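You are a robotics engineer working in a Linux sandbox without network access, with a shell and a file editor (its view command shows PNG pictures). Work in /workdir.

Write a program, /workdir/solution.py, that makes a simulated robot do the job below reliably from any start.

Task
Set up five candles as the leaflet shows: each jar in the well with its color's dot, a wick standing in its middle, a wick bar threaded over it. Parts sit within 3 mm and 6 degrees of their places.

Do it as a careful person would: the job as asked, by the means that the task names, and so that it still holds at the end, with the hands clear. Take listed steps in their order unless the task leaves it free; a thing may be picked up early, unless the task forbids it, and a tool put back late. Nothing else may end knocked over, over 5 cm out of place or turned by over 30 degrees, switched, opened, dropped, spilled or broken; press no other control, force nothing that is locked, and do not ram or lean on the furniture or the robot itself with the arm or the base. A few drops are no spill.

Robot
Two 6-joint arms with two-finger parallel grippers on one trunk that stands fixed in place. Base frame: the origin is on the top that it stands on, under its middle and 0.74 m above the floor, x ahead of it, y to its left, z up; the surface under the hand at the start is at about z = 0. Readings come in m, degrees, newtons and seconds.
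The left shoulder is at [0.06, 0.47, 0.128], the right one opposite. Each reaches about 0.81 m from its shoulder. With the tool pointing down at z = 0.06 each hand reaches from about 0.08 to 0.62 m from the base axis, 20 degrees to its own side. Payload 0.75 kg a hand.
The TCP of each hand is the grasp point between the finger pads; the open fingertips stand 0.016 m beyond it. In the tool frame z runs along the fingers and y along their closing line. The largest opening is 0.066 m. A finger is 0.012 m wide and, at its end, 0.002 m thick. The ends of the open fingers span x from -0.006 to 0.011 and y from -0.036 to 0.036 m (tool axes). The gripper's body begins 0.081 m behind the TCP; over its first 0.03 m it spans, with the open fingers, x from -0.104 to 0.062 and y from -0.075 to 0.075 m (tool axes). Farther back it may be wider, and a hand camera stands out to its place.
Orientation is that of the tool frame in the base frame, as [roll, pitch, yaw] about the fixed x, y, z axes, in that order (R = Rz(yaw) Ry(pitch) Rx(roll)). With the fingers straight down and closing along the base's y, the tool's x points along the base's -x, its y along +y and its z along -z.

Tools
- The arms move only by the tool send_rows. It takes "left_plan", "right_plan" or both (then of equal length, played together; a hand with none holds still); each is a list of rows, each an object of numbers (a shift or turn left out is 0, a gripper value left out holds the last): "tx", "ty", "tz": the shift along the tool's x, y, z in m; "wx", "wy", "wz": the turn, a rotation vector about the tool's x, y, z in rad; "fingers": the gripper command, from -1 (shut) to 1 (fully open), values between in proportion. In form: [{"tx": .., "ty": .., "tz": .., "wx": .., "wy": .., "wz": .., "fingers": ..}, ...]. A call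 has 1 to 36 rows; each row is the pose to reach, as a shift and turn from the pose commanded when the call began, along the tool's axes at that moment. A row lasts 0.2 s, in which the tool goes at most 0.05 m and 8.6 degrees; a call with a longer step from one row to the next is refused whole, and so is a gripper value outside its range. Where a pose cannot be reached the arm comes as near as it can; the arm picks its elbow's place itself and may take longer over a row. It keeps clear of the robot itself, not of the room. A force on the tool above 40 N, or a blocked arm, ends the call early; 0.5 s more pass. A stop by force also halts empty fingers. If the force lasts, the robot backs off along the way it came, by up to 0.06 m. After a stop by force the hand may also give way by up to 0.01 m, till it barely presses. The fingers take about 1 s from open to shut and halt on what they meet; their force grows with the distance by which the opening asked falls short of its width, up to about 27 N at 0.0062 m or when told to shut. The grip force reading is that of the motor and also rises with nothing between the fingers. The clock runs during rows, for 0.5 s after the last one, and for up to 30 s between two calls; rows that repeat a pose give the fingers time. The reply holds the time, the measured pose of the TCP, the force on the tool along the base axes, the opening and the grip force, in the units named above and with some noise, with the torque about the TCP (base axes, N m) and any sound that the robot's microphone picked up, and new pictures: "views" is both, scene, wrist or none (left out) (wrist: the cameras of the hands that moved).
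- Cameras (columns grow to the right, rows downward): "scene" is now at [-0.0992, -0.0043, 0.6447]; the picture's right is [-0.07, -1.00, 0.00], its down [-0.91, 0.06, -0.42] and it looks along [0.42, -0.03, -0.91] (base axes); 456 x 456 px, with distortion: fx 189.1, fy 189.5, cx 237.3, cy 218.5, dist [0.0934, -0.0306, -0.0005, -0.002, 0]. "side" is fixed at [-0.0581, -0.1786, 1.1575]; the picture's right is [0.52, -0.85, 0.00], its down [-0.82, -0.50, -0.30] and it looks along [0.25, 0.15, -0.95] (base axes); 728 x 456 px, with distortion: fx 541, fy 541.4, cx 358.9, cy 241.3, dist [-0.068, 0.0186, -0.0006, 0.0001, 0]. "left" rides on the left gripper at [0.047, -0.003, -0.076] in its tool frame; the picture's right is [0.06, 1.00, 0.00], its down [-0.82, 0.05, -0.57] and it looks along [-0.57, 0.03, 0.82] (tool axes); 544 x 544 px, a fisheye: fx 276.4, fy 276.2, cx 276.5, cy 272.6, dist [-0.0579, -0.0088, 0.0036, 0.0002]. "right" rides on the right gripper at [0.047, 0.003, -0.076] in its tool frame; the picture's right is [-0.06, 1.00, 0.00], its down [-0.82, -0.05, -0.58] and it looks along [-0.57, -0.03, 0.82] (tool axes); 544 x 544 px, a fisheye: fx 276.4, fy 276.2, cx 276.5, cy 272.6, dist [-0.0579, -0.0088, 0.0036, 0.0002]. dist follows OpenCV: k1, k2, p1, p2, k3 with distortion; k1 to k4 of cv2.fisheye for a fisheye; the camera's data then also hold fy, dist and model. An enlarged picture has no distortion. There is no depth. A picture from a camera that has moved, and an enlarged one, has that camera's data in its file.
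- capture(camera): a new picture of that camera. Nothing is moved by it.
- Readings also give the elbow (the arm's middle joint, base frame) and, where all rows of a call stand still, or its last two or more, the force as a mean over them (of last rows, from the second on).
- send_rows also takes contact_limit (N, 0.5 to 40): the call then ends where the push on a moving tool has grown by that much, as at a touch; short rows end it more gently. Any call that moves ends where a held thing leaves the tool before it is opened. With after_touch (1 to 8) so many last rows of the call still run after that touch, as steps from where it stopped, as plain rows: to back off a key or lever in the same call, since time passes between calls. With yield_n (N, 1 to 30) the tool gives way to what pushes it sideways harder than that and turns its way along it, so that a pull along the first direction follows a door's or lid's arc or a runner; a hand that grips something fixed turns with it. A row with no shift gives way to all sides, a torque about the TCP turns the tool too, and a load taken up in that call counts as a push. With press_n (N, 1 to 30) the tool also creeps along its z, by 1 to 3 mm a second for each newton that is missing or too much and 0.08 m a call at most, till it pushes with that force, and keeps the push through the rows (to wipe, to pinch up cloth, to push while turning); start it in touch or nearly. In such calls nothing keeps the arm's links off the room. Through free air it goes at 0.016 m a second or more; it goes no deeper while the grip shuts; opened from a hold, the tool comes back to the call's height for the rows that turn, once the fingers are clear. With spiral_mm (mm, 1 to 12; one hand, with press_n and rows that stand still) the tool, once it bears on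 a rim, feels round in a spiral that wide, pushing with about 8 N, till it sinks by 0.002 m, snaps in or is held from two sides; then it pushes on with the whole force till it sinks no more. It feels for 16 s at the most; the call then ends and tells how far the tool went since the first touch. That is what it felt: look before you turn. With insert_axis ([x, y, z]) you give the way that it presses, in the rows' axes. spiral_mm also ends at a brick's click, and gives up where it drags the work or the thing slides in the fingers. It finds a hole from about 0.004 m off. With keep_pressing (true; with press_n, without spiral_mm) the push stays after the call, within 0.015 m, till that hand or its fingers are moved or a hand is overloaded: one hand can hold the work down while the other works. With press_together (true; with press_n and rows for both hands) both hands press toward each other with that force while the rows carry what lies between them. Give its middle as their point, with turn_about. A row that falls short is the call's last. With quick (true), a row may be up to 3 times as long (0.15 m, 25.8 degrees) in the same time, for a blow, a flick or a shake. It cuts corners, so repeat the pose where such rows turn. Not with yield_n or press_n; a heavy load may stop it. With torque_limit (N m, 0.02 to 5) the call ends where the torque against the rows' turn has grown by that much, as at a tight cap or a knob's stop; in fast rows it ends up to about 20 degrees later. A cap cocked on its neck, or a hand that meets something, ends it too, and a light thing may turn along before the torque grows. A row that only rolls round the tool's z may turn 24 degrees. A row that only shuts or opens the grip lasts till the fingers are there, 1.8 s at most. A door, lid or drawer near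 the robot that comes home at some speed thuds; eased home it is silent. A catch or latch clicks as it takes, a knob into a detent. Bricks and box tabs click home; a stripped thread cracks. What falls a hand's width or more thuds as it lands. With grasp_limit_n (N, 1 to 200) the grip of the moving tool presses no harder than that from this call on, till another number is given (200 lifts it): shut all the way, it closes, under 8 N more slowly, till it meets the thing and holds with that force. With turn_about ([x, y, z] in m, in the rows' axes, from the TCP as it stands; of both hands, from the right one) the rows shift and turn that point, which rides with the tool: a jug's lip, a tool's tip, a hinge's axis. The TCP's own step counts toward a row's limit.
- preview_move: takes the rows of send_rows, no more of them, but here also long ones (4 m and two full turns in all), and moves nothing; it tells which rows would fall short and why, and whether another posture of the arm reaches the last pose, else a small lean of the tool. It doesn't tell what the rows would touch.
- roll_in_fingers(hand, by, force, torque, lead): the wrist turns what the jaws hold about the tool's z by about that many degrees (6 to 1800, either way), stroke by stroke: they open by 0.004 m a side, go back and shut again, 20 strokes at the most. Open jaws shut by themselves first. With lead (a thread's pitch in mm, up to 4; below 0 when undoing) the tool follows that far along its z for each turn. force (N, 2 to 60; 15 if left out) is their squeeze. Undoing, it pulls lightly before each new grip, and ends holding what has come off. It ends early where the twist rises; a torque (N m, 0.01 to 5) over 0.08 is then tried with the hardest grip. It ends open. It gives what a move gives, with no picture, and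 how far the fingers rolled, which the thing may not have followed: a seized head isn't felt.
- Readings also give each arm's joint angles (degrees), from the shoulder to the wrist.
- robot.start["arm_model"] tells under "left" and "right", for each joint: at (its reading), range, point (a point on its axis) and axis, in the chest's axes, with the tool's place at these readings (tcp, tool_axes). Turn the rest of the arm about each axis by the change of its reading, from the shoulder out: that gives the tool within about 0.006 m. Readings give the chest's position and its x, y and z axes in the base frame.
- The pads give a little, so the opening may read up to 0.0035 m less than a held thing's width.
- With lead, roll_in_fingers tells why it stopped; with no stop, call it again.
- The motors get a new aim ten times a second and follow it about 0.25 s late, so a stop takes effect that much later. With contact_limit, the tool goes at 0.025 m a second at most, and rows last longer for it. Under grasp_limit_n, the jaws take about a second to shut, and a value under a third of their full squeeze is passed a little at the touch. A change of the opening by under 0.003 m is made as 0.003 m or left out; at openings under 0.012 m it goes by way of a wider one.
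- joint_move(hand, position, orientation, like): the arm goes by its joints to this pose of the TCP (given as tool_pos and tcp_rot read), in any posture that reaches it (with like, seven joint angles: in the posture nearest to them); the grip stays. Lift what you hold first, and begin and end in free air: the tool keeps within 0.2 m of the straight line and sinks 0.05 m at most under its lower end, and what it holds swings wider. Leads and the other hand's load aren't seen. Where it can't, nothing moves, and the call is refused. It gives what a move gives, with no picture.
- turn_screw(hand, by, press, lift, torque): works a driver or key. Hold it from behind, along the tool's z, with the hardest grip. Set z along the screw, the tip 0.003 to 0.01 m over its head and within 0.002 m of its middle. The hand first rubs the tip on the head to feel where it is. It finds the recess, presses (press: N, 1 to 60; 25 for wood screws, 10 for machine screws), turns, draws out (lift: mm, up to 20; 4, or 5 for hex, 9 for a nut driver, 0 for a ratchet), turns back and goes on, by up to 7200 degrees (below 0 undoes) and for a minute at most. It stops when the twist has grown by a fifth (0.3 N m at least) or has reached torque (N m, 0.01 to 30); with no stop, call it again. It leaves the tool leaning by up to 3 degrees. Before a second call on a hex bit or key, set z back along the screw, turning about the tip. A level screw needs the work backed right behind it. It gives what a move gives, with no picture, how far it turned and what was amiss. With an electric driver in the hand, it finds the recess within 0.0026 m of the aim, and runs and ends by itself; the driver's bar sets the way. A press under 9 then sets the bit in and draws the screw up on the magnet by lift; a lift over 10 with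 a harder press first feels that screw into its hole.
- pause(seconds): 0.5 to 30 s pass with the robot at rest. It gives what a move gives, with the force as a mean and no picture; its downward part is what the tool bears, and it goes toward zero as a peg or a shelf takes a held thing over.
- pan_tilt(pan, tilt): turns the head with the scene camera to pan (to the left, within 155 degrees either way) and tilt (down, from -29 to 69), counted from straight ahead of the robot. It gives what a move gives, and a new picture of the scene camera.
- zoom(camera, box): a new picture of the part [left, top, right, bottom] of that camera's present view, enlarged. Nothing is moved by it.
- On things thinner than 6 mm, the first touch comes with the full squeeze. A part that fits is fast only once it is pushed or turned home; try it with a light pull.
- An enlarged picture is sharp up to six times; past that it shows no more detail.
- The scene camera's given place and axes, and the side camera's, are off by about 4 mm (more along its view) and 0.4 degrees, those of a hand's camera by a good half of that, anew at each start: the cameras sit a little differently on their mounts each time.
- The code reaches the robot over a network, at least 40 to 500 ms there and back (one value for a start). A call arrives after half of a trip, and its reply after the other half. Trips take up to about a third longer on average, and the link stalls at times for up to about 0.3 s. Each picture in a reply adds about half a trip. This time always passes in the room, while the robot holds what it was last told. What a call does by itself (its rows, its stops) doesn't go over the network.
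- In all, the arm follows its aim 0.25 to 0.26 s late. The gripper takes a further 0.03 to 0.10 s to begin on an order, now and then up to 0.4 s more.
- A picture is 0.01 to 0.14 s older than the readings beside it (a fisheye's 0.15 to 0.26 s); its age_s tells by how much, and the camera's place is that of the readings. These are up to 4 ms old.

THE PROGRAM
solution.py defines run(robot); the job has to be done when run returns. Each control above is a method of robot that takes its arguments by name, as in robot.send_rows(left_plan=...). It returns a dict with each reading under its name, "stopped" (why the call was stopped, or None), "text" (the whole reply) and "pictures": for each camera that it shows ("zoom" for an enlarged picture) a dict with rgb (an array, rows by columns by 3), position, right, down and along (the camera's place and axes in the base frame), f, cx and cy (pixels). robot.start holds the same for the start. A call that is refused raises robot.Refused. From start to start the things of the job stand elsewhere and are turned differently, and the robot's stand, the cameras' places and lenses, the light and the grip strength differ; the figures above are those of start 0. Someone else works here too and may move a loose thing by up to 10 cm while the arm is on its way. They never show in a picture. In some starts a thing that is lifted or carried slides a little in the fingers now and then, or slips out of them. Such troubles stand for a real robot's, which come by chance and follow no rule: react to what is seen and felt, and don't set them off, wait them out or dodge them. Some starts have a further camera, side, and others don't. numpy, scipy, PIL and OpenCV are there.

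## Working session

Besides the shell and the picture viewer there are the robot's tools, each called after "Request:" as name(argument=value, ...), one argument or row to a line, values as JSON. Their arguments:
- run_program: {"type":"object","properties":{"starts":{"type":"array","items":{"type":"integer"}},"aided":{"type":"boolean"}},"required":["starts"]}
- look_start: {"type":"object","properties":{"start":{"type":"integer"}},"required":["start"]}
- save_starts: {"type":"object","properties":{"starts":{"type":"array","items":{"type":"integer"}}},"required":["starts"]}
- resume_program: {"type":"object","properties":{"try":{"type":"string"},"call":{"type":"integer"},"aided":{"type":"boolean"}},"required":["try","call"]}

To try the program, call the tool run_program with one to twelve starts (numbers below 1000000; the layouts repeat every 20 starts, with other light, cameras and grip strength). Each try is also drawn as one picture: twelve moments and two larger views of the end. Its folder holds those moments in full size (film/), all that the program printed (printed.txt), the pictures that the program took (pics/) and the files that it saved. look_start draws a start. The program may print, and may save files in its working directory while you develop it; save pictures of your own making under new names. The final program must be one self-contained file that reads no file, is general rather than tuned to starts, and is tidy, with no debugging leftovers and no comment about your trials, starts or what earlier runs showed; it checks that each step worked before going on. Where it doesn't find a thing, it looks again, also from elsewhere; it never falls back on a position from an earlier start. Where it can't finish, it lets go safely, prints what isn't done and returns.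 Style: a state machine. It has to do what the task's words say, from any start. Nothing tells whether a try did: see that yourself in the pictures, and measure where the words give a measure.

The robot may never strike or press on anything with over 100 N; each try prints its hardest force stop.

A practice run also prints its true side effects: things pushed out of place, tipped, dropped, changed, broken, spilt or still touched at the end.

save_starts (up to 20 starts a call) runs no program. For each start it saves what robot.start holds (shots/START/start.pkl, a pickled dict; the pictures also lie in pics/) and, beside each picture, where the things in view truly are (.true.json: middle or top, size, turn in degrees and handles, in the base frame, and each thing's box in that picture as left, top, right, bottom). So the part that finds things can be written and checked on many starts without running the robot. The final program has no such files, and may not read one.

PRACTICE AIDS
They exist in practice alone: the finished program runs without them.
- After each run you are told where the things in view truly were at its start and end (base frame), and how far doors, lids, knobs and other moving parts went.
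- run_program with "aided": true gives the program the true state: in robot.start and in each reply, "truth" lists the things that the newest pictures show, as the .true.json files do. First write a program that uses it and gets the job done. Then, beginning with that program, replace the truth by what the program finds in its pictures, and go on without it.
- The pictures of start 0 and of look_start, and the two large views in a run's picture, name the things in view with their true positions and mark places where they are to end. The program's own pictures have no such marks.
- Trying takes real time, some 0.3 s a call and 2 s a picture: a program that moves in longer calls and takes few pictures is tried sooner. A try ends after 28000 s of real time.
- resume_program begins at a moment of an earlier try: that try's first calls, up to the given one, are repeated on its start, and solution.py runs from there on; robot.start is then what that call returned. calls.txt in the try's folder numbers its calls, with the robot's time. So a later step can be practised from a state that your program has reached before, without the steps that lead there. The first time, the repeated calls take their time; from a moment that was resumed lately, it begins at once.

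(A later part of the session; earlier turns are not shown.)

```bash
cd /workdir; cat dev/p6_*.py dev/p7_*.py
```

```text
# ---------------------------------------------------------------- the things on the table

PAD = np.array([0.002, 0, 0.008])
SLATE_BOXES = [((SLATE_FAR - SLATE_NEAR) / 2, SLATE_HALF, 0, SLATE_TOP)]
HOLDER_BOXES = [(HOLDER_L, HOLDER_W, 0, HOLDER_H)]
LEAFLET_BOXES = [(LEAFLET_W * (1 - k / 12), LEAFLET_L, 0.004, LEAFLET_H * (k + 1) / 12) for k in range(12)]
POLE_BOXES = [(0, 0, 0.055, 0.03), (0, 0, 0.04, 1)]
ARM_BASE_BOXES = [(0, 0, 0.115, 0.03), (0, 0, 0.075, 0.16)]


class Thing:
    """Something at the pose T that fills upright boxes: half length, half width, rounding and height of each."""

    def __init__(self, T, boxes):
        self.T, self.boxes = T, boxes

    @property
    def place(self):
        return self.T[:3, 3]

    @property
    def core(self):
        """Points well within it."""
        length, width, _, height = self.boxes[0]
        return apply(self.T, grid(np.linspace(-0.95, 0.95, 20) * length, np.linspace(-0.7, 0.7, 5) * width, [0.7 * height]))

    def blocks(self):
        """For each box its middle, its direction, its size and its top."""
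        return [(*self.place[:2], *unit(self.T[:2, 0]), *box[:3], self.place[2] + box[3]) for box in self.boxes]


class Part(Thing):
    """A part of a candle. Its frame has the origin in the middle of its foot.

    It is gripped at grip_height by fingers that come from the distance clear and keep hover off the table.
    In a candle its foot is at the height seat, and it is free to move sideways from the height entry on.
    """

    turns, tilts, rolls, hover = range(0, 360, 15), (0, 10, 20, 30), (0,), 0.002

    def __init__(self, T=np.eye(4)):
        self.T = T

    @property
    def lying(self):
        return bool(lean(self.T) > 45)

    @property
    def body(self):
        return apply(self.T, self.points)

    @property
    def core(self):
        return (self.body + self.middle(self.T)) / 2

    def middle(self, T):
        return apply(T, self.height / 2 * UP)

    def blocks(self):
        if lean(self.T) < 3:
            return super().blocks()
        middle, size, angle = cv2.minAreaRect(self.body[:, :2].astype(np.float32))
        return [(*middle, *about('z', angle)[:2, 0], *np.divide(size, 2), 0, self.body[:, 2].max())]

    def resting(self, middle, yaw=0.0, tilt=0.0, base=0.0):
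        """The pose on a level base, with the middle over a place and the top leaning toward the heading yaw."""
        R = about('z', yaw) @ about('y', tilt)
        return pose((*(middle - self.height / 2 * R[:, 2])[:2], base - (self.points @ R[2]).min()), R)

    def grips(self, lying):
        """Each grip's tilt and roll, and the tool's pose in the part's frame."""
        tilts = [side * tilt for tilt in (45, 55, 70, 90, 110) for side in (1, -1)] if lying else self.tilts
        return [(tilt, roll, pose(self.grip_height * UP, about('x', roll)) @ tool_pose((0, 0, 0), 0, tilt) @ pose(-PAD))
                for roll in self.rolls for tilt in tilts]

    def between_pads(self, held):
        """The pose in the tool's frame into which the shutting fingers bring the part."""
        axis, gripped = unit(held[:3, 2] * (1, 0, 1)), apply(held, self.grip_height * UP) * (1, 0, 1)
        return pose(gripped - self.grip_height * axis, np.column_stack([np.cross((0, 1, 0), axis), (0, 1, 0), axis]))

    def fit_in(self, view, frame, guess, *search):
        """A fit of the part near a guess, with the search told in the axes of some other frame."""
        M = inv(frame) @ guess
        fit = locate(view, frame, mounted(M, self.outline(guess)), *search)
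        fit.T = fit.T @ M
        return fit

    def fit(self, view, guess, reach=0.012, tries=3):
        """A fit of the part, as it rests on something, within reach of a guess."""
        frame = pose((*self.middle(guess)[:2], apply(guess, self.points)[:, 2].min()))
        play = 0.1 if 3 < lean(guess) < 80 else 0.012
        return self.fit_in(view, frame, guess, [0.01, 0.01, 0.002, play, play, 0.1],
                           twists(x=(reach, 0.0008), y=(reach, 0.0008)), tries, 1.2, (4, 3, 2, 2))

    def fit_held(self, view, guess):
        """A fit of the part between the pads, where it can slide and swing."""
        frame = guess @ pose(self.grip_height * UP)
        stayed = self.fit_in(view, frame, guess, self.play, twists(), 1, 1.2, (3, 2, 2))
        slides = twists(x=(self.play[0] * 4 / 3, self.play[0] / 3), z=(0.009, 0.0005), ry=(0.12, 0.015))
        slid = self.fit_in(view, frame, guess, self.play, slides - (0, 0, 0.003, 0, 0, 0), 6)
        return slid if slid.quality > stayed.quality + 0.03 else stayed

    def sits(self, fit, seat):
        """Whether a fit shows the part on its seat."""
        twisted = abs(wrap(heading(fit.T[:3, 0]) - heading(seat[:3, 0]), 180)) if len(self.turns) == 2 else 0
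        return (fit.quality > self.good and max(lean(fit.T), twisted) < 4
                and np.linalg.norm(fit.T[:3, 3] + self.height * fit.T[:3, 2] - seat[:3, 3] - self.height * UP) < 0.003)


class Jar(Part):
    boxes, height, flat = [(0, 0, JAR_R, JAR_H)], JAR_H, 90
    points = np.vstack([ring(z * UP, radius, 16)[0]
                        for z, radius in ((0, JAR_R / 2), (0, JAR_R), (JAR_H / 2, JAR_R), (JAR_H, JAR_R))])
    width, opening, grip_height, clear = 2 * JAR_R, FULL_OPENING, 0.044, 0.04
    seat, entry = WELL_FLOOR, SLATE_TOP + 0.02
    play, good = [0.003, 0.001, 0.003, 0.01, 0.04, 1e-4], 0.58

    def __init__(self, colour):
        super().__init__()
        self.colour, self.name = colour, colour + ' jar'

    def outline(self, T):
        return lambda eye: jar_outline(eye, sunk=abs(T[2, 3] - WELL_FLOOR) < 0.001 and lean(T) < 3)

    def fit_held(self, view, guess):
        return super().fit_held(view.tinted(), guess)


class Wick(Part):
    name, threaded = 'wick', False
    boxes, height, flat = [(0, 0, TAB_R, TAB_H), (0, 0, 0.005, WICK_H)], WICK_H, 95
    points = np.vstack([ring((0, 0, 0), TAB_R, 12)[0]] + [ring(z * UP, WICK_R, 4)[0] for z in np.linspace(0, WICK_H, 7)])
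    width, opening, grip_height, clear, hover = 2 * WICK_R, 0.024, WICK_H - 0.014, 0.032, 0.0
    seat, entry = WELL_FLOOR + JAR_FLOOR, WELL_FLOOR + JAR_H + 0.015
    play, good = [0.0004, 0.001, 0.003, 0.02, 0.05, 1e-4], 0.7

    def outline(self, T):
        return wick_outline


class Bar(Part):
    name = 'bar'
    boxes, height = [(BAR_L, BAR_W, 0, BAR_H)], BAR_H
    points = grid(np.linspace(-BAR_L, BAR_L, 9), [-BAR_W, BAR_W], [0, BAR_H])
    turns, tilts, rolls = (0, 180), (0, 10, 20, 28, 35), (0, 11, -11, 18, -18)
    width, opening, grip_height, clear = 2 * BAR_W, 0.036, 0.0125, 0.025
    seat, entry = WELL_FLOOR + JAR_H - BAR_FOOT, WELL_FLOOR + JAR_FLOOR + WICK_H + 0.012
    play, good = [0.003, 0.001, 0.002, 0.03, 0.05, 0.03], 0.75

    def outline(self, T):
        return bar_outline


STAGES = (Jar, Wick, Bar)


class Table:
    """What is known of the things on the table."""

    def __init__(self, arms, slate, colours):
        self.slate, self.colours = slate, colours
        self.plate = Thing(slate @ pose(((SLATE_NEAR + SLATE_FAR) / 2, 0, 0)), SLATE_BOXES)
        self.fixtures = [self.plate, Thing(pose(), POLE_BOXES)]
        self.fixtures += [Thing(pose(arm.shoulder * (1, 1, 0)), ARM_BASE_BOXES) for arm in arms]
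        self.holder, self.leaflets, self.loose, self.placed = None, [], [], {}
        self.bare, self.doubts = False, []

    @property
    def parts(self):
        return self.loose + list(self.placed.values())

    @property
    def things(self):
        return [thing for thing in self.fixtures + [self.holder] + self.leaflets + self.parts if thing]

    def seat(self, kind, well):
        return self.slate @ pose((0, well_place(well)[1], kind.seat))

    def nearest_well(self, place):
        return min(range(5), key=lambda well: apart(place, self.seat(Jar, well)[:3, 3]))

    def on_slate(self, place):
        x, y, _ = apply(inv(self.plate.T), place)
        return abs(x) < SLATE_BOXES[0][0] and abs(y) < SLATE_HALF

    def is_bare(self, place, radius):
        """Whether nothing but the table's top has been seen around a place."""
        cells = np.rint((np.vstack([place, ring(place, radius, 12)[0]])[:, :2] - TABLE_AREA[0]) / 0.01).astype(int)
        return bool(self.bare[tuple(np.clip(cells, 0, np.subtract(self.bare.shape, 1)).T)].mean() > 0.9)

    def missing(self):
        """One new part for each of those whose place is not known."""
        names = Counter(part.name for part in self.parts)
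        return ([Jar(colour) for colour in self.colours if not names[colour + ' jar']]
                + [kind() for kind in (Wick, Bar) for _ in range(5 - names[kind.name])])

    def past_parts(self, view):
        """The view without what jars and bars hide."""
        return view.without([part.body for part in self.parts if not isinstance(part, Wick)], 4)

    def forget(self, thing):
        gone = [thing]
        if thing is self.holder:
            self.holder, gone = None, [part for part in self.loose if isinstance(part, Wick)]
        self.loose = [part for part in self.loose if part not in gone]
        self.placed = {task: part for task, part in self.placed.items() if part not in gone}

    def vanished(self, view):
        """The things in whose places a view from the head shows the bare table. Wicks are too thin to tell."""
        bare = view.paint('table')
        self.bare = np.maximum(Overhead(view, 0, 0.01).take(bare) > 0.5, self.bare)
        return [thing for thing in [self.plate, self.holder] + self.loose if thing and not isinstance(thing, Wick)
                and sample(bare, view.pixels(thing.core)).mean() > (0.4 if isinstance(thing, Part) else 0.15)]

    def slate_stays(self, view):
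        fit = Fit(self.past_parts(view), self.slate, slate_outline, [0.002, 0.002, 0.001, 0.002, 0.002, 0.01], (4, 3, 2, 2))
        return fit.quality > 0.45 and apart(fit.place, self.slate[:3, 3]) < 0.004

    def survey(self, views):
        """Takes note of what some views of the whole table show."""
        for thing in [thing for view in views for thing in self.vanished(view)]:
            self.forget(thing)
        self.find_holder(views)
        self.leaflets = self.leaflets or [Thing(T, LEAFLET_BOXES) for T in find_leaflets(views[-1])]
        self.discover(views)

    def find_holder(self, views):
        fits = [fit for view in views for fit in find_blocks(view, 'dark wood', (HOLDER_L, HOLDER_W, HOLDER_H), holder_outline, 1)]
        fit = best_of(fits) if fits else None
        if fit and fit.quality > 0.6 and not (self.holder and apart(fit.place, self.holder.place) < 0.006):
            self.forget(self.holder)
            self.holder = Thing(on_level(fit.T), HOLDER_BOXES)

    def discover(self, views):
        """Looks for the missing parts in some views: first for standing ones, then for fallen ones."""
        if not self.holder:
            self.find_holder(views)
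        for fallen in (False, True):
            for sought in {part.name: part for part in self.missing()}.values():
                search = {Jar: self.jar_fits, Wick: self.wick_fits, Bar: self.bar_fits}[type(sought)]
                for fit in sorted((fit for view in views for fit in search(view, sought, fallen)), key=lambda fit: -fit.merit):
                    part = next((part for part in self.missing() if part.name == sought.name), None)
                    if part and fit.quality > part.good and self.is_new(part, fit.T):
                        part.T = fit.T if lean(fit.T) > 3 else upright(fit.T)
                        self.loose.append(part)

    def is_new(self, part, T):
        """Whether a part seen at T is none of the known ones, and was not looked for there in vain before."""
        def near(others):
            return sum(name == part.name and apart(part.middle(T), place) < 0.015 for name, place in others)
        return not near((other.name, other.middle(other.T)) for other in self.parts) and near(self.doubts) < 2

    def jar_fits(self, view, jar, fallen):
        for blob in find_blobs(view, jar.colour):
            for base in (0, WELL_FLOOR, SLATE_TOP):
                place = view.at_height(jar.middle(blob), base + JAR_H / 2)
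                in_well = apart(place, self.seat(Jar, self.nearest_well(place))[:3, 3]) < 0.02
                if in_well if base == WELL_FLOOR else self.on_slate(place) == (base > 0):
                    fit = jar.fit(view, jar.resting(place, base=base), 0.018)
                    if fallen:
                        rough = best_of(jar.fit(view, jar.resting(place, yaw, tilt, base), 0.014, 1)
                                        for yaw in range(0, 360, 15) for tilt in (20, jar.flat))
                        other = jar.fit(view, rough.T, 0.004)
                        yield other if other.quality > fit.quality + 0.12 else fit
                    elif fit.quality > 0.65:
                        yield fit

    def wick_fits(self, view, wick, fallen):
        wells = [well for well in range(5) if (Jar, well) in self.placed and (Wick, well) not in self.placed]
        if not fallen:
            for T in [self.holder.T @ pose((k * HOLDER_PITCH, 0, HOLDER_FLOOR)) for k in range(-2, 3) if self.holder]:
                if self.is_new(wick, T) and stem_seen(view, T) > 0.6:
                    yield wick.fit(view, T, 0.005)
            yield from (wick.fit(view, self.seat(Wick, well)) for well in wells)
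            return
        for well in wells:
            centre = self.seat(Wick, well)[:3, 3]
            rough = best_of(wick.fit(view, wick.resting(centre + about('z', yaw) @ (0.012, 0, 0), yaw, tilt, Wick.seat), 0.008, 1)
                            for yaw in range(0, 360, 20) for tilt in (8, 18, 28))
            yield wick.fit(view, rough.T, 0.003)
        standing, lying = find_stems(view)
        yield from (wick.fit(view, T, 0.006) for T in standing if self.is_new(wick, T))
        for T in lying:
            base = SLATE_TOP * self.on_slate(T[:3, 3])
            yield best_of(wick.fit(view, wick.resting(T[:3, 3], heading(T[:3, 0]) + yaw, wick.flat, base)) for yaw in (0, 180))

    def bar_fits(self, view, bar, fallen):
        for base in (SLATE_TOP, Bar.seat) if fallen else (0,):
            for fit in find_blocks(view, 'light wood', (BAR_L, BAR_W, BAR_H), bar_outline, 9, base):
                if fit.quality > 0.8 and self.on_slate(fit.place) == fallen:
                    yield fit


# ---------------------------------------------------------------- planning

STAND_OFF = 0.035

# An arm takes a part with the tool at the pose grasp in the part's frame, and brings it to the pose goal.
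Move = namedtuple('Move', 'cost arm part tilt grasp goal', defaults=[np.inf] + [None] * 5)


def cheapest(moves):
    return min(moves, key=lambda move: move.cost, default=Move())


class Space:
    """The free room among some things."""

    def __init__(self, things):
        self.blocks = np.array([block for thing in things for block in thing.blocks()], np.float32).T

    def gap(self, points):
        """The least distance from the points to any of the things."""
        x, y, cos, sin, length, width, rounding, top = self.blocks
        px, py, pz = points.T.astype(np.float32)[:, :, None]
        along, across = np.abs((px - x) * cos + (py - y) * sin), np.abs((py - y) * cos - (px - x) * sin)
        aside = np.hypot(np.maximum(along - length, 0), np.maximum(across - width, 0)) - rounding
        return float(np.hypot(np.maximum(aside, 0), np.maximum(pz - top, 0)).min())

    def room(self, arm, T, points):
        """The gap left by the forearm and by points that go with the tool at T."""
        wrist = apply(T, (0, 0, -0.2))
        reach = np.array([0, 0.06, 0.12]) * (arm.stretch(T) > 0.45)
        forearm = wrist + reach[:, None] * unit(arm.shoulder - wrist)
        return min(self.gap(apply(T, points)), self.gap(forearm) - 0.035)

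    def hold(self, arm, part, T, rise, grip, limit=np.inf, lifts=(0,)):
        """The cost and the tool's pose of the best way to have the part at T in a grip and to rise from there.

        lifts: by how much the hand may stay higher than the grip asks, so as to keep clear of things.
        """
        points, options, best = hand_points(part.opening), [], (limit, None)
        for angle in part.turns:
            tool = T @ pose(R=about('z', angle)) @ grip
            heights = apply(tool, points)[:, 2]
            lift, stretch = max(part.hover - heights.min(), 0), max(arm.stretch(tool), arm.stretch(raised(tool, rise)))
            twisted = abs(wrap(heading(-tool[:3, 0]) - heading(tool[:3, 3] - arm.shoulder)))
            if stretch < 0.588 and twisted < 165 and lift < 0.008 and heights[points[:, 2] < -0.05].min() + lift > 0.022:
                effort = (twisted / 100) ** 2 + (max(stretch - 0.53, 0) / 0.04) ** 2 + ((180 - lean(tool)) / 28) ** 2
                options += [(effort + more / 0.001, raised(tool, lift + more)) for more in lifts if lift + more < 0.008]
        for effort, tool in sorted(options, key=lambda option: option[0]):
            if effort >= best[0]:
                break
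            room = self.room(arm, tool, points)
            cost = effort + (max(0.022 - room, 0) / 0.008) ** 2
            if room > 0.004 and cost < best[0]:
                back = arm.backed(tool, part.clear + STAND_OFF)
                if self.room(arm, back, points) > 0.01 and all(arm.solve(T) is not None for T in (tool, raised(tool, rise), back)):
                    best = (cost, tool)
        return best if best[1] is not None else (np.inf, None)

    def route(self, arm, goal, points):
        """Poses that lead to the goal, low and short and clear of things."""
        def room(T):
            return min(self.room(arm, T, points), apply(T, points)[:, 2].min() + 0.008)

        def spare(T):
            return room(T) + 0.003 - min([0.022] + [there + 0.4 * apart(T[:3, 3], end) for end, there in ends])

        start = arm.tool
        a, b, ends = start[:3, 3], goal[:3, 3], [(T[:3, 3], room(T)) for T in (start, goal)]
        first, last = heading(a - arm.shoulder), heading(b - arm.shoulder)
        vias = [(t, arm.shoulder + about('z', first + t * (last - first)) @ (radius, 0, 0))
                for t in (0.2, 0.5, 0.8) for radius in (0.2, 0.26, 0.33, 0.4, 0.47)]
        options = [(3 * z + (apart(a, b) if via is None else 0.03 + apart(a, via) + apart(via, b)), z, t, via)
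                   for z in np.arange(min(a[2], b[2]), max(a[2], b[2], 0.26) + 0.02, 0.02) for t, via in [(0, None)] + vias]
        best = (-0.012, None)
        for _, z, t, via in sorted(options, key=lambda option: option[0]):
            poses = [arm.drawn_in(raised(T, max(z - T[2, 3], 0))) for T in (start, goal)] + [goal]
            if via is not None:
                near = start if t < 0.4 else goal
                R = about('z', heading(via - arm.shoulder) - heading(near[:3, 3] - arm.shoulder)) @ near[:3, :3]
                poses.insert(1, arm.drawn_in(pose((*via[:2], max(z, a[2] + t * (b[2] - a[2]))), R)))
            if min(map(spare, poses)) > best[0]:
                least = min((spare(arm.true(q)) for q in arm.path(poses, 0.02)), default=-1)
                if least > 0:
                    return poses
                best = max(best, (least, poses), key=lambda item: item[0])
        if best[1] is None:
            raise Trouble('no free way')
        return best[1]


class Planner:
    """Finds out which arm can move a part in which grip."""

    def __init__(self, table, arms, failures):
        self.table, self.arms, self.failures = table, arms, failures

    def space(self, part, T):
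        """The room for a hand that has a part at T. With a bar, it may reach into the jar below."""
        return Space(thing for thing in self.table.things if thing is not part and not (
            isinstance(part, Bar) and isinstance(thing, Jar) and apart(thing.place, T[:3, 3]) < JAR_R))

    def rise(self, part, T):
        """How far a part has to be lifted from T to be free."""
        return max(part.entry - T[2, 3], 0.02) if self.table.on_slate(part.middle(T)) else 0.02

    def direct(self, part, start, goal, limit=np.inf):
        """The cheapest move of a part from one pose to another in one grip, if it costs less than the limit."""
        best, here, there = Move(), self.space(part, start), self.space(part, goal)
        for tilt, roll, grip in part.grips(lean(start) > 45):
            for arm in self.arms:
                cost = 0.7 * abs(roll) + 3 * self.failures[part.name, arm.side, tilt]
                first, tool = here.hold(arm, part, start, self.rise(part, start), grip, limit - cost, (0, 0.003, 0.006))
                if tool is not None:
                    closed = inv(part.between_pads(inv(tool) @ start))
                    cost += first + there.hold(arm, part, goal, self.rise(part, goal), closed, limit - cost - first)[0]
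                    if cost < limit:
                        best, limit = Move(cost, arm, part, tilt, inv(start) @ tool, goal), cost
        return best

    def spots(self, part, near):
        """Upright poses on the bare table where a part may be put down: near a place, and between the arms."""
        space, radius = self.space(part, pose()), max(part.boxes[0][0], part.boxes[0][2])
        places = [(place, space.gap(place[None]) - radius)
                  for place in grid(np.arange(0.1, 0.47, 0.02), np.arange(-0.4, 0.41, 0.02), [0])]
        places = [(place, min(room, 0.04)) for place, room in places if room > 0.015 and self.table.is_bare(place, radius)]
        chosen = []
        for count, distance in ((4, lambda place: apart(place, near)),
                                (11, lambda place: max(apart(place, arm.shoulder) for arm in self.arms))):
            for place, _ in sorted(places, key=lambda item: distance(item[0]) - 3 * item[1]):
                if len(chosen) < count and all(apart(place, other) > 0.05 for other in chosen):
                    chosen.append(place)
        return [pose(place, about('z', heading(place - arm.shoulder)))
                for place in chosen for arm in self.arms[:1 if len(part.turns) > 2 else 2]]

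    def aside(self, part, away_from=None):
        """A move that stands a part on the bare table, or else lays it where it can be stood up."""
        best = Move()
        spots = [spot for spot in self.spots(part, part.place)
                 if away_from is None or apart(spot[:3, 3], away_from.place) > 0.13]
        for spot in spots:
            best = cheapest([best, self.direct(part, part.T, spot, best.cost)])
        if best.arm is None and part.lying:
            for place in (spot[:3, 3] for spot in spots):
                for arm in self.arms:
                    spot = part.resting(place, heading(arm.shoulder - place), part.flat)
                    if self.space(part, spot).gap(apply(spot, part.points)) > 0.015:
                        best = cheapest([best, self.relay(part, spot, pose(place), best.cost)])
        return best

    def relay(self, part, spot, goal, limit):
        """The first of two moves that bring a part to a goal by way of a spot, with the cost of both."""
        rest = self.direct(part, spot, goal, limit - 3).cost + 3
        move = self.direct(part, part.T, spot, 2 * (limit - rest)) if rest < limit else Move()
        return move._replace(cost=rest + move.cost / 2)

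    def toward(self, parts, seat):
        """The best move that brings one of some parts to a seat, or on its way there."""
        best, standing = Move(), [part for part in parts if not part.lying]
        for part in standing:
            best = cheapest([best, self.direct(part, part.T, seat, best.cost)])
        for part in standing if best.cost > 7 else []:
            for spot in self.spots(part, part.place):
                best = cheapest([best, self.relay(part, spot, seat, best.cost)])
        return best if best.arm else cheapest(self.aside(part) for part in parts if part.lying)

    def clearing(self, parts):
        """A move that takes a loose neighbour away from one of some parts."""
        pairs = [(apart(part.place, other.place), part, other) for part in parts for other in self.table.loose]
        moves = (self.aside(other, part) for distance, part, other in sorted(pairs, key=lambda pair: pair[0])
                 if other is not part and distance < 0.11)
        return next((move for move in moves if move.arm), Move())
```

```bash
cd /workdir; cat dev/p8_*.py dev/rec.py
```

```text
# ---------------------------------------------------------------- the job

class Job:
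    """A state machine: each state is a method that returns the next one."""

    def __init__(self, robot):
        self.robot, self.arms = robot, [Arm(robot, side) for side in ('left', 'right')]
        self.wide = self.head = self.table = self.planner = None
        self.arm = self.part = self.move = self.task = self.held = self.target = None
        self.failures, self.troubles, self.tries, self.rounds, self.reviews = Counter(), 0, 0, 0, 0
        self.searched, self.last_lost = False, np.zeros(3)

    def run(self):
        state = self.prepare
        while state:
            self.robot.note('state', state.__name__, self.part and self.part.name, self.arm and self.arm.side, self.task and self.task[1])
            try:
                state = state()
            except (Trouble, self.robot.Refused) as trouble:
                print(f'{state.__name__}: {trouble}')
                self.troubles += 1
                state = self.recover if self.troubles < 7 else self.give_up if self.troubles < 9 else None
        undone = [f'{kind.__name__.lower()} {well + 1}' for kind in STAGES for well in range(5)
                  if not self.table or (kind, well) not in self.table.placed]
        print('Not done, counted from the left: ' + ', '.join(undone) if undone else 'All five candles are set up.')

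    # -- looking

    def zoom(self, centre, half):
        """An enlarged view from the head of a square around a place."""
        corners = self.wide.pixels(np.asarray(centre) + grid([-half, half], [-half, half], [0]))
        size = self.wide.usable.shape[0] - 1
        reach = min(np.ptp(corners, axis=0).max(), size) / 2
        middle = np.clip((corners.min(0) + corners.max(0)) / 2, reach, size - reach)
        box = [int(v) for v in (*(middle - reach), *(middle + reach))]
        view = View(self.robot.zoom(camera='scene', box=box)['pictures']['zoom'])
        view.T = self.head @ view.given
        self.robot.note('view', view.T, None, None, None)
        return view

    def watch(self):
        """Finds again, from the head, the loose parts that someone has moved."""
        view = View(self.robot.capture(camera='scene')['pictures']['scene'])
        view.T = self.head @ view.given
        for thing in self.table.vanished(view):
            if thing is self.table.plate:
                raise Trouble('the slate has been moved')
            if self.held is None or thing is not self.part:
                self.lose(thing, self.zoom(thing.place, 0.17))

    def lose(self, thing, *views):
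        """Gives up what is known of a thing, and looks for it in some views."""
        self.searched, self.last_lost = False, thing.place
        self.table.forget(thing)
        self.table.discover(views)
        self.robot.note('lose', getattr(thing, 'name', 'holder'), thing.T, [(p.name, p.T) for p in self.table.loose[-1:]], len(self.table.missing()))

    def look(self, arm):
        """A view from the hand. Where it shows the slate well, the arm is placed in the world by that."""
        arm.drift, slate = np.eye(4), self.table.slate
        view = arm.look()
        if self.held is not None:
            self.part.T = arm.tool @ self.held
        clear = self.table.past_parts(arm.past_hand(view))
        if len(arm.sightings) < 3:
            limit = np.radians(4 if arm.sightings else 8)
            turns = twists(rx=(limit, 0.0105), ry=(limit, 0.0105), rz=(limit, 0.035))[:, 3:] @ view.T[:3, :3].T @ slate[:3, :3]
            moves = np.c_[np.cross(apply(inv(slate), view.T[:3, 3]), turns), turns]
            fit = locate(clear, slate, slate_outline, [0.02] * 3 + [0.1] * 3, moves, 2, 3, (10, 8, 5, 3, 2, 2))
        else:
            fit = Fit(clear, slate, slate_outline, [0.002] * 3 + [0.006] * 3, (8, 5, 3, 2, 2))
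        self.robot.note('slate', arm.side, fit.quality, fit.matched.sum(), twist_of(inv(slate) @ fit.T))
        if fit.matched.sum() > max(30, 0.7 * fit.seen.sum()) or fit.matched.sum() > max(50, 0.45 * fit.seen.sum()):
            arm.drift = slate @ inv(arm.learn(view, fit, slate))
            view.T = arm.tool @ arm.mount()
        self.robot.note('view', view.T, arm.mount(), arm.opening, arm.drift)
        return view

    def see_held(self):
        """Measures how the part lies in the hand, and gives a view of what lies behind it."""
        arm, part = self.arm, self.part
        view = self.look(arm)
        fit = part.fit_held(view, arm.tool @ self.held)
        self.robot.note('held', fit.quality, fit.T, arm.tool @ self.held, arm.opening)
        if fit.quality < 0.45 or not self.holding():
            raise Trouble(f'the {part.name} is not seen in the hand')
        part.T, self.held = fit.T, inv(arm.tool) @ fit.T
        return arm.past_hand(view).without([part.body])

    def sight(self):
        """Looks at the part to be taken. True if it is about where it was thought to be, and still to be moved."""
        part, table = self.part, self.table
        view = self.arm.past_hand(self.look(self.arm))
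        fit = part.fit(view, part.T)
        self.robot.note('near', fit.quality, fit.T, part.T)
        if fit.quality < part.good:
            table.doubts.append((part.name, part.middle(part.T)))
            self.lose(part, view)
            return False
        same = apart(fit.place, part.place) < 0.01 and fit.T[:3, 2] @ part.T[:3, 2] > 0.98
        part.T = fit.T if lean(fit.T) > 3 else upright(fit.T)
        return not self.accept(part, fit, self.task) and same

    def accept(self, part, fit, task):
        """Counts a task as done if a fit shows the part on its seat."""
        kind, well = task
        if not isinstance(part, kind) or not part.sits(fit, self.table.seat(kind, well)):
            return False
        self.table.forget(part)
        part.T, self.table.placed[task], self.troubles = on_level(fit.T, kind.seat), part, 0
        return True

    # -- moving

    def holding(self):
        return self.held is not None and self.arm.opening > max(self.part.width - 0.0045, 0.0008)

    def travel(self, arm, goal, opening=None):
        arm.drift, points = np.eye(4), hand_points(max(arm.opening, opening or 0))
        carried = self.part if self.held is not None and arm is self.arm else None
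        if carried:
            points = np.vstack([points, apply(self.held, carried.points)])
        space = Space(thing for thing in self.table.things if thing is not carried)
        arm.move(*space.route(arm, goal, points), opening=opening)

    def park(self, *arms):
        for arm in arms:
            if np.linalg.norm(way(arm.tool, arm.parking)[:3]) > 0.03:
                self.travel(arm, arm.parking)

    def make_way(self, arm):
        self.park(*(other for other in self.arms if other is not arm))

    def bring(self, T, speed):
        """Moves the held part to a pose."""
        self.arm.move(T @ inv(self.held), speed=speed)

    def height(self):
        """How far the held part is above its target."""
        return (self.arm.tool @ self.held)[2, 3] - self.target[2, 3]

    def align(self, goal, above, point=np.eye(4)):
        """Brings a point of the held part above a goal, from where it will sink right onto that."""
        for _ in range(4):
            self.arm.settle(goal, self.held @ point, above, 0.0007)
            self.see_held()
            miss = self.arm.miss(goal, self.held @ point, above)
            self.robot.note('align', miss)
            if np.hypot(*miss[:2]) < 0.0009 and abs(miss[2]) < 0.0025:
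                break

    def let_go(self):
        arm, part = self.arm, self.part
        T, self.held = arm.tool @ self.held, None
        part.T = pose((*T[:2, 3], self.target[2, 3]), self.target[:3, :3])
        arm.grip(part.opening)
        arm.move(arm.backed(arm.tool, part.clear + 0.01), speed=0.06)

    def again(self, state, why):
        self.tries += 1
        if self.tries > 4:
            raise Trouble(why)
        return state

    def blame(self):
        """Makes the move that has just failed dearer, and its task later."""
        if self.move:
            self.failures.update([self.task, (self.part.name, self.arm.side, self.move.tilt)])
            self.move = None

    # -- states: getting to know the table

    def prepare(self):
        for arm in self.arms:
            arm.anchor()
            arm.move(arm.drawn_in(raised(arm.tool, max(0.28 - arm.tool[2, 3], 0))), arm.parking, opening=FULL_OPENING)
        return self.orient

    def orient(self):
        """Finds the slate, which then tells where the cameras truly are, and the colours of its dots."""
        self.head = np.eye(4)
        for pan in (-10, 10, -30):
            self.wide = View(self.robot.pan_tilt(pan=pan, tilt=60)['pictures']['scene'])
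            for rough in find_slate(self.wide):
                view = self.zoom(rough.place, 0.24)
                for fit in find_slate(view):
                    dots = view.pixels(apply(fit.T, [well_place(well) + (DOT_X, 0, 0) for well in range(5)]))
                    colours = [COLOURS[k] for k in np.argmax([sample(view.paint(c), dots) for c in COLOURS], 0)]
                    if fit.quality > 0.5 and len(set(colours)) == 5:
                        self.table, self.head = Table(self.arms, on_level(fit.T), colours), on_level(fit.T) @ inv(fit.T)
                        self.planner = Planner(self.table, self.arms, self.failures)
                        return self.survey
        print('The slate with its five dots is not to be seen.')
        return None

    def survey(self):
        self.park(*self.arms)
        views = [self.zoom((0.29, y, 0), 0.27) for y in (0.2, -0.1, -0.42)]
        if not any(map(self.table.slate_stays, views)):
            return self.again(self.orient, 'the slate is not where it was')
        self.table.survey(views)
        self.robot.note('survey', self.table.slate, self.table.colours, [(p.name, p.T) for p in self.table.loose], [t.T for t in [self.table.holder] + self.table.leaflets if t])
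        return self.calibrate

    def calibrate(self):
        """Has each arm learn how far its readings are off, by looking at the slate from several sides."""
        slate = self.table.slate
        for arm in self.arms[::-1]:
            if len(arm.sightings) < 3:
                self.make_way(arm)
                self.travel(arm, tool_pose((0.22, 0.25 * arm.sign, 0.2), -50 * arm.sign), FULL_OPENING)
                arm.find_mount()
                along = np.clip(apply(inv(slate), arm.shoulder)[1], -0.12, 0.12)
                for swing, tilt, height, shift in ((0, 15, 0.29, 0), (-45, 0, 0.25, 0), (45, 10, 0.25, 0.08), (0, 25, 0.23, 0.2)):
                    centre = apply(slate, (0, along + shift * (arm.sign < 0), 0))
                    yaw = heading(centre - arm.shoulder) + swing
                    eye = centre + about('z', yaw) @ (-height * np.tan(np.radians(tilt + 8)), 0, height)
                    self.travel(arm, arm.drawn_in(tool_pose(eye, yaw, tilt) @ pose(-arm.nominal_mount[:3, 3])))
                    self.look(arm)
                if len(arm.sightings) < 3:
                    raise Trouble(f'the {arm.side} hand does not see the slate')
        return self.scan

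    def scan(self):
        """Looks with the hands' cameras for the parts that the head does not see."""
        space, stands = Space(self.table.things), []
        for arm in self.arms:
            for yaw, radius in grid(np.array([-100, -65, -30, 5]) * arm.sign, [0.22, 0.42]):
                T = tool_pose(arm.shoulder * (1, 1, 0) + about('z', yaw) @ (radius, 0, 0.17), yaw, 15)
                if space.room(arm, T, hand_points(FULL_OPENING)) > 0.03 and arm.solve(T) is not None:
                    stands.append((arm, T))
        for arm, T in sorted(stands, key=lambda stand: apart(stand[1][:3, 3], self.last_lost)):
            if self.table.missing():
                self.make_way(arm)
                self.travel(arm, T, FULL_OPENING)
                self.table.discover([arm.past_hand(self.look(arm))])
        self.searched = True
        return self.choose

    def choose(self):
        """Picks the next move. A loose part on the slate goes first; then jars, wicks and bars have their turns."""
        table, self.move, self.rounds = self.table, None, self.rounds + 1
        self.watch()
        if table.missing() and not self.searched:
            return self.survey
        tasks = [(kind, well) for stage, kind in enumerate(STAGES) for well in range(5)
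                 if (kind, well) not in table.placed and self.failures[kind, well] < 8
                 and (stage == 0 or (STAGES[stage - 1], well) in table.placed)]
        if not tasks or self.rounds > 100:
            return self.review
        tasks = [(kind, well) for kind, well in tasks if kind is tasks[0][0]]
        self.task = min(tasks, key=lambda task: self.failures[task] // 2)
        parts = [part for part in table.loose if self.suits(part, self.task)]
        strays = [part for part in table.loose if table.on_slate(part.middle(part.T))]
        if strays:
            stray = max(strays, key=lambda part: STAGES.index(type(part)))
            own = [task for task in tasks if self.suits(stray, task)]
            if own:
                self.task, parts = min(own, key=lambda task: apart(table.seat(*task)[:3, 3], stray.place)), [stray]
            else:
                self.move = self.planner.aside(stray)
        if not self.move or not self.move.arm:
            self.move = self.planner.toward(parts, table.seat(*self.task))
        if not self.move.arm:
            self.move = self.planner.clearing(parts)
        if not self.move.arm:
            self.failures[self.task] += 3
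            self.move, self.searched = None, False
            return self.choose
        self.arm, self.part = self.move.arm, self.move.part
        self.robot.note('plan', self.part.name, self.arm.side, self.move.cost, self.part.T @ self.move.grasp, self.move.goal)
        return self.approach

    def suits(self, part, task):
        return isinstance(part, task[0]) and (not isinstance(part, Jar) or part.colour == self.table.colours[task[1]])

    # -- states: moving a part

    def approach(self):
        arm, part = self.arm, self.part
        self.make_way(arm)
        self.travel(arm, arm.backed(part.T @ self.move.grasp, part.clear + STAND_OFF), part.opening)
        if not self.sight():
            return self.choose
        arm.move(arm.backed(part.T @ self.move.grasp, part.clear), speed=0.08)
        return self.take if self.sight() else self.choose

    def take(self):
        arm, part = self.arm, self.part
        grasp = part.T @ self.move.grasp
        arm.settle(arm.backed(grasp, part.clear), within=0.002, height=0.008, tries=2)
        arm.learn_lag(*arm.move(grasp, speed=0.04))
        arm.settle(grasp, within=0.001, height=0.0015, tries=5)
        arm.grip(0)
        self.robot.note('gripped', arm.opening, arm.tool)
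        self.held = part.between_pads(inv(arm.tool) @ part.T)
        if not self.holding() or arm.opening > part.width + 0.002:
            self.held = None
            raise Trouble(f'the fingers have not shut on the {part.name}')
        return self.lift

    def lift(self):
        T = self.arm.tool @ self.held
        rise = self.planner.rise(self.part, T)
        if rise > 0.02 and 3 < lean(T) < 45:
            T = upright(T)
            self.bring(raised(T, 0.006), 0.03)
        self.arm.move(self.arm.drawn_in(raised(T, rise) @ inv(self.held)), speed=0.05)
        self.see_held()
        return self.carry

    def carry(self):
        """Brings the part over its goal; if there is none, or the grip does not allow it, over a spot on the table."""
        arm, part, planner = self.arm, self.part, self.planner
        self.watch()
        for goal in ([self.move.goal] if self.move else []) + planner.spots(part, part.place):
            rise = planner.rise(part, goal)
            tool = planner.space(part, goal).hold(arm, part, goal, rise, inv(self.held))[1]
            if tool is not None:
                self.target, self.tries = tool @ self.held, 0
                self.travel(arm, raised(tool, rise))
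                if not self.table.on_slate(goal[:3, 3]):
                    return self.put_down
                return {Jar: self.insert_jar, Wick: self.insert_wick, Bar: self.thread_bar}[type(part)]
        raise Trouble(f'no place for the {part.name}')

    def put_down(self):
        self.see_held()
        self.arm.settle(raised(self.target, 0.006), self.held, within=0.003, tries=2)
        self.bring(raised(self.target, -0.0025), 0.015)
        self.let_go()
        self.troubles = 0
        return self.choose

    def insert_jar(self):
        depth = SLATE_TOP - WELL_FLOOR
        self.see_held()
        self.align(raised(self.target, depth - 0.001), 0.0045)
        self.arm.sink(self.height() - depth + 0.004, self.held[:3, 3])
        self.robot.note('down', 0, way(self.target, self.arm.tool @ self.held), self.arm.aim - self.arm.q)
        if self.height() > depth - 0.0015:
            self.bring(raised(self.target, depth - 0.006), 0.015)
        if self.height() < depth - 0.0015:
            self.bring(raised(self.target, -0.003), 0.015)
            self.see_held()
        self.robot.note('down', 1, way(self.target, self.arm.tool @ self.held), self.arm.aim - self.arm.q)
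        if self.height() < 0.003:
            return self.release
        self.bring(raised(self.target, depth + 0.012), 0.04)
        return self.again(self.insert_jar, 'the jar does not go into its well')

    def insert_wick(self):
        jar = self.table.placed[Jar, self.task[1]]
        view = self.see_held()
        if not self.tries:
            seat = self.table.seat(Jar, self.task[1])
            fit = jar.fit(view, seat, 0.002)
            self.robot.note('jar', fit.quality, way(seat, fit.T))
            if jar.sits(fit, seat):
                off = fit.place - seat[:3, 3]
                jar.T[:2, 3] = seat[:2, 3] + off[:2] * 0.0009 / max(np.hypot(*off[:2]), 0.0009)
            self.target[:2, 3] = jar.place[:2]
            self.bring(raised(self.target, 0.02), 0.05)
            self.see_held()
        self.align(raised(self.target, 0.001), 0.004)
        self.arm.sink(self.height() + 0.0025, self.held[:3, 3])
        foot = self.see_held().at_height(self.part.place, Wick.seat)
        self.robot.note('down', 0, way(self.target, self.arm.tool @ self.held), self.arm.aim - self.arm.q)
        self.robot.note('foot', foot - jar.place)
        if apart(foot, jar.place) < 0.0015 and self.height() < 0.002:
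            return self.release
        if self.height() < 0:
            self.target[:2, 3] = (jar.place + self.part.place - foot)[:2]
        self.bring(raised(self.target, 0.012), 0.04)
        return self.again(self.insert_wick, 'the wick does not come to the middle of its jar')

    def thread_bar(self):
        """Holds the bar aside to see the wick's tip, and then lowers its hole over that."""
        arm, wick, hole = self.arm, self.table.placed[Wick, self.task[1]], pose(BAR_FOOT * UP)
        high, seat = raised(self.target, Bar.entry - Bar.seat), self.table.seat(Wick, self.task[1])
        for T in sorted((high @ pose((0.03, y, 0)) @ inv(self.held) for y in (-0.022, 0.022)), key=arm.stretch):
            arm.move(arm.drawn_in(T), speed=0.06)
            view = self.see_held()
            fit = wick.fit(view, wick.T, 0.003)
            self.robot.note('tip', fit.quality, apply(fit.T, WICK_H * UP) - apply(seat, WICK_H * UP), fit.T)
            if wick.sits(fit, seat):
                break
        else:
            self.lose(wick, view)
            raise Trouble('the wick does not stand in its place')
        goal = pose(apply(fit.T, (WICK_H - 0.001) * UP), self.target[:3, :3])
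        self.bring(raised(goal, 0.014) @ inv(hole), 0.05)
        self.align(goal, 0.0045, hole)
        arm.sink(0.006 - way(self.part.T @ hole, goal)[2], (self.held @ hole)[:3, 3])
        self.see_held()
        self.robot.note('down', 0, way(goal, self.part.T @ hole), arm.aim - arm.q)
        if way(goal, self.part.T @ hole)[2] < -0.002:
            return self.seat_bar
        self.bring(high, 0.04)
        return self.again(self.thread_bar, 'the wick does not go through the bar')

    def seat_bar(self):
        self.target[:2, 3] = self.table.placed[Jar, self.task[1]].place[:2]
        self.bring(raised(self.target, 0.01), 0.02)
        self.arm.settle(raised(self.target, BAR_FOOT), self.held, 0.003, 0.001, tries=4)
        self.bring(raised(self.target, -0.002), 0.015)
        self.see_held()
        self.robot.note('down', 1, way(self.target, self.part.T), self.arm.aim - self.arm.q)
        if self.height() < 0.0025 and apart(self.part.place, self.target[:3, 3]) < 0.002:
            return self.release
        return self.again(self.seat_bar, 'the bar does not sit on its jar')

    def release(self):
        self.let_go()
        return self.check

    def check(self):
        part, seat = self.part, self.table.seat(*self.task)
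        view = self.arm.past_hand(self.look(self.arm))
        fit = part.fit(view, seat, 0.003)
        self.robot.note('check', fit.quality, way(seat, fit.T))
        if not self.accept(part, fit, self.task):
            print(f'check: the {part.name} is not in its place')
            self.blame()
            self.lose(part, view)
        return self.choose

    # -- states: troubles and the end

    def recover(self):
        """Backs off. A part still held is put down; one that is gone from the hand is looked for."""
        self.blame()
        arm = self.arm
        if self.holding():
            self.part.T = arm.tool @ self.held
            self.bring(raised(self.part.T, min(self.planner.rise(self.part, self.part.T), 0.015)), 0.04)
        elif arm:
            if self.held is not None:
                self.part.T, self.held = arm.tool @ self.held, None
                self.lose(self.part)
            if arm.opening < self.part.opening - 0.003:
                arm.grip(self.part.opening)
            arm.move(arm.drawn_in(raised(arm.tool, 0.04 if arm.tool[2, 3] < 0.2 else 0.005)), speed=0.06)
        for stopped in (arm for arm in self.arms if arm.stopped):
            stopped.anchor()
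        return self.lift if self.holding() else self.survey if self.table else self.prepare

    def review(self):
        """Looks at the candles from the head, with the hands clear. What seems amiss is taken up again."""
        table, self.reviews = self.table, self.reviews + 1
        self.park(*self.arms)
        count = len(table.placed)
        for well in range(5):
            view = self.zoom(table.seat(Bar, well)[:3, 3], 0.12)
            for kind in STAGES[::-1]:
                part = table.placed.get((kind, well))
                if part and (kind is Bar or (Bar, well) not in table.placed):
                    fit = part.fit(view, table.seat(kind, well), 0.003)
                    self.robot.note('review', part.name, fit.quality, way(table.seat(kind, well), fit.T))
                    if not part.sits(fit, table.seat(kind, well)):
                        table.forget(part)
                        table.loose.append(part)
        return self.choose if len(table.placed) < count and self.reviews < 3 else None

    def give_up(self):
        """Sets down what is held where it is, and takes the hands away."""
        if self.holding():
            self.part.T = self.arm.tool @ self.held
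            drop = min(self.planner.space(self.part, pose()).gap(self.part.body), self.part.body[:, 2].min())
            self.target = raised(self.part.T, -drop)
            self.bring(self.target, 0.03)
            self.let_go()
        self.held = None
        self.park(*self.arms if self.table else [])


def run(robot):
    Job(robot).run()


import pickle as _pickle, traceback as _tb
class Recorder:
    def __init__(self, robot):
        self._robot, self._log, self.start, self.Refused = robot, [], robot.start, robot.Refused
        self._log.append(('start', {}, dict(robot.start)))
    def __getattr__(self, name):
        def call(**k):
            try: r = getattr(self._robot, name)(**k)
            except self.Refused as e:
                self._log.append((name, k, str(e))); raise
            self._log.append((name, k, {**r, 'pictures': {c: {a: b for a, b in p.items() if a != 'rgb'} for c, p in (r.get('pictures') or {}).items()}}))
            return r
        return call
    def note(self, *a): self._log.append(('note', {}, a))
_inner = run
def run(robot):
    r = Recorder(robot)
    try: _inner(r)
    except Exception: print(_tb.format_exc()[-900:])
    finally: _pickle.dump(r._log, open('log.pkl', 'wb'))
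```

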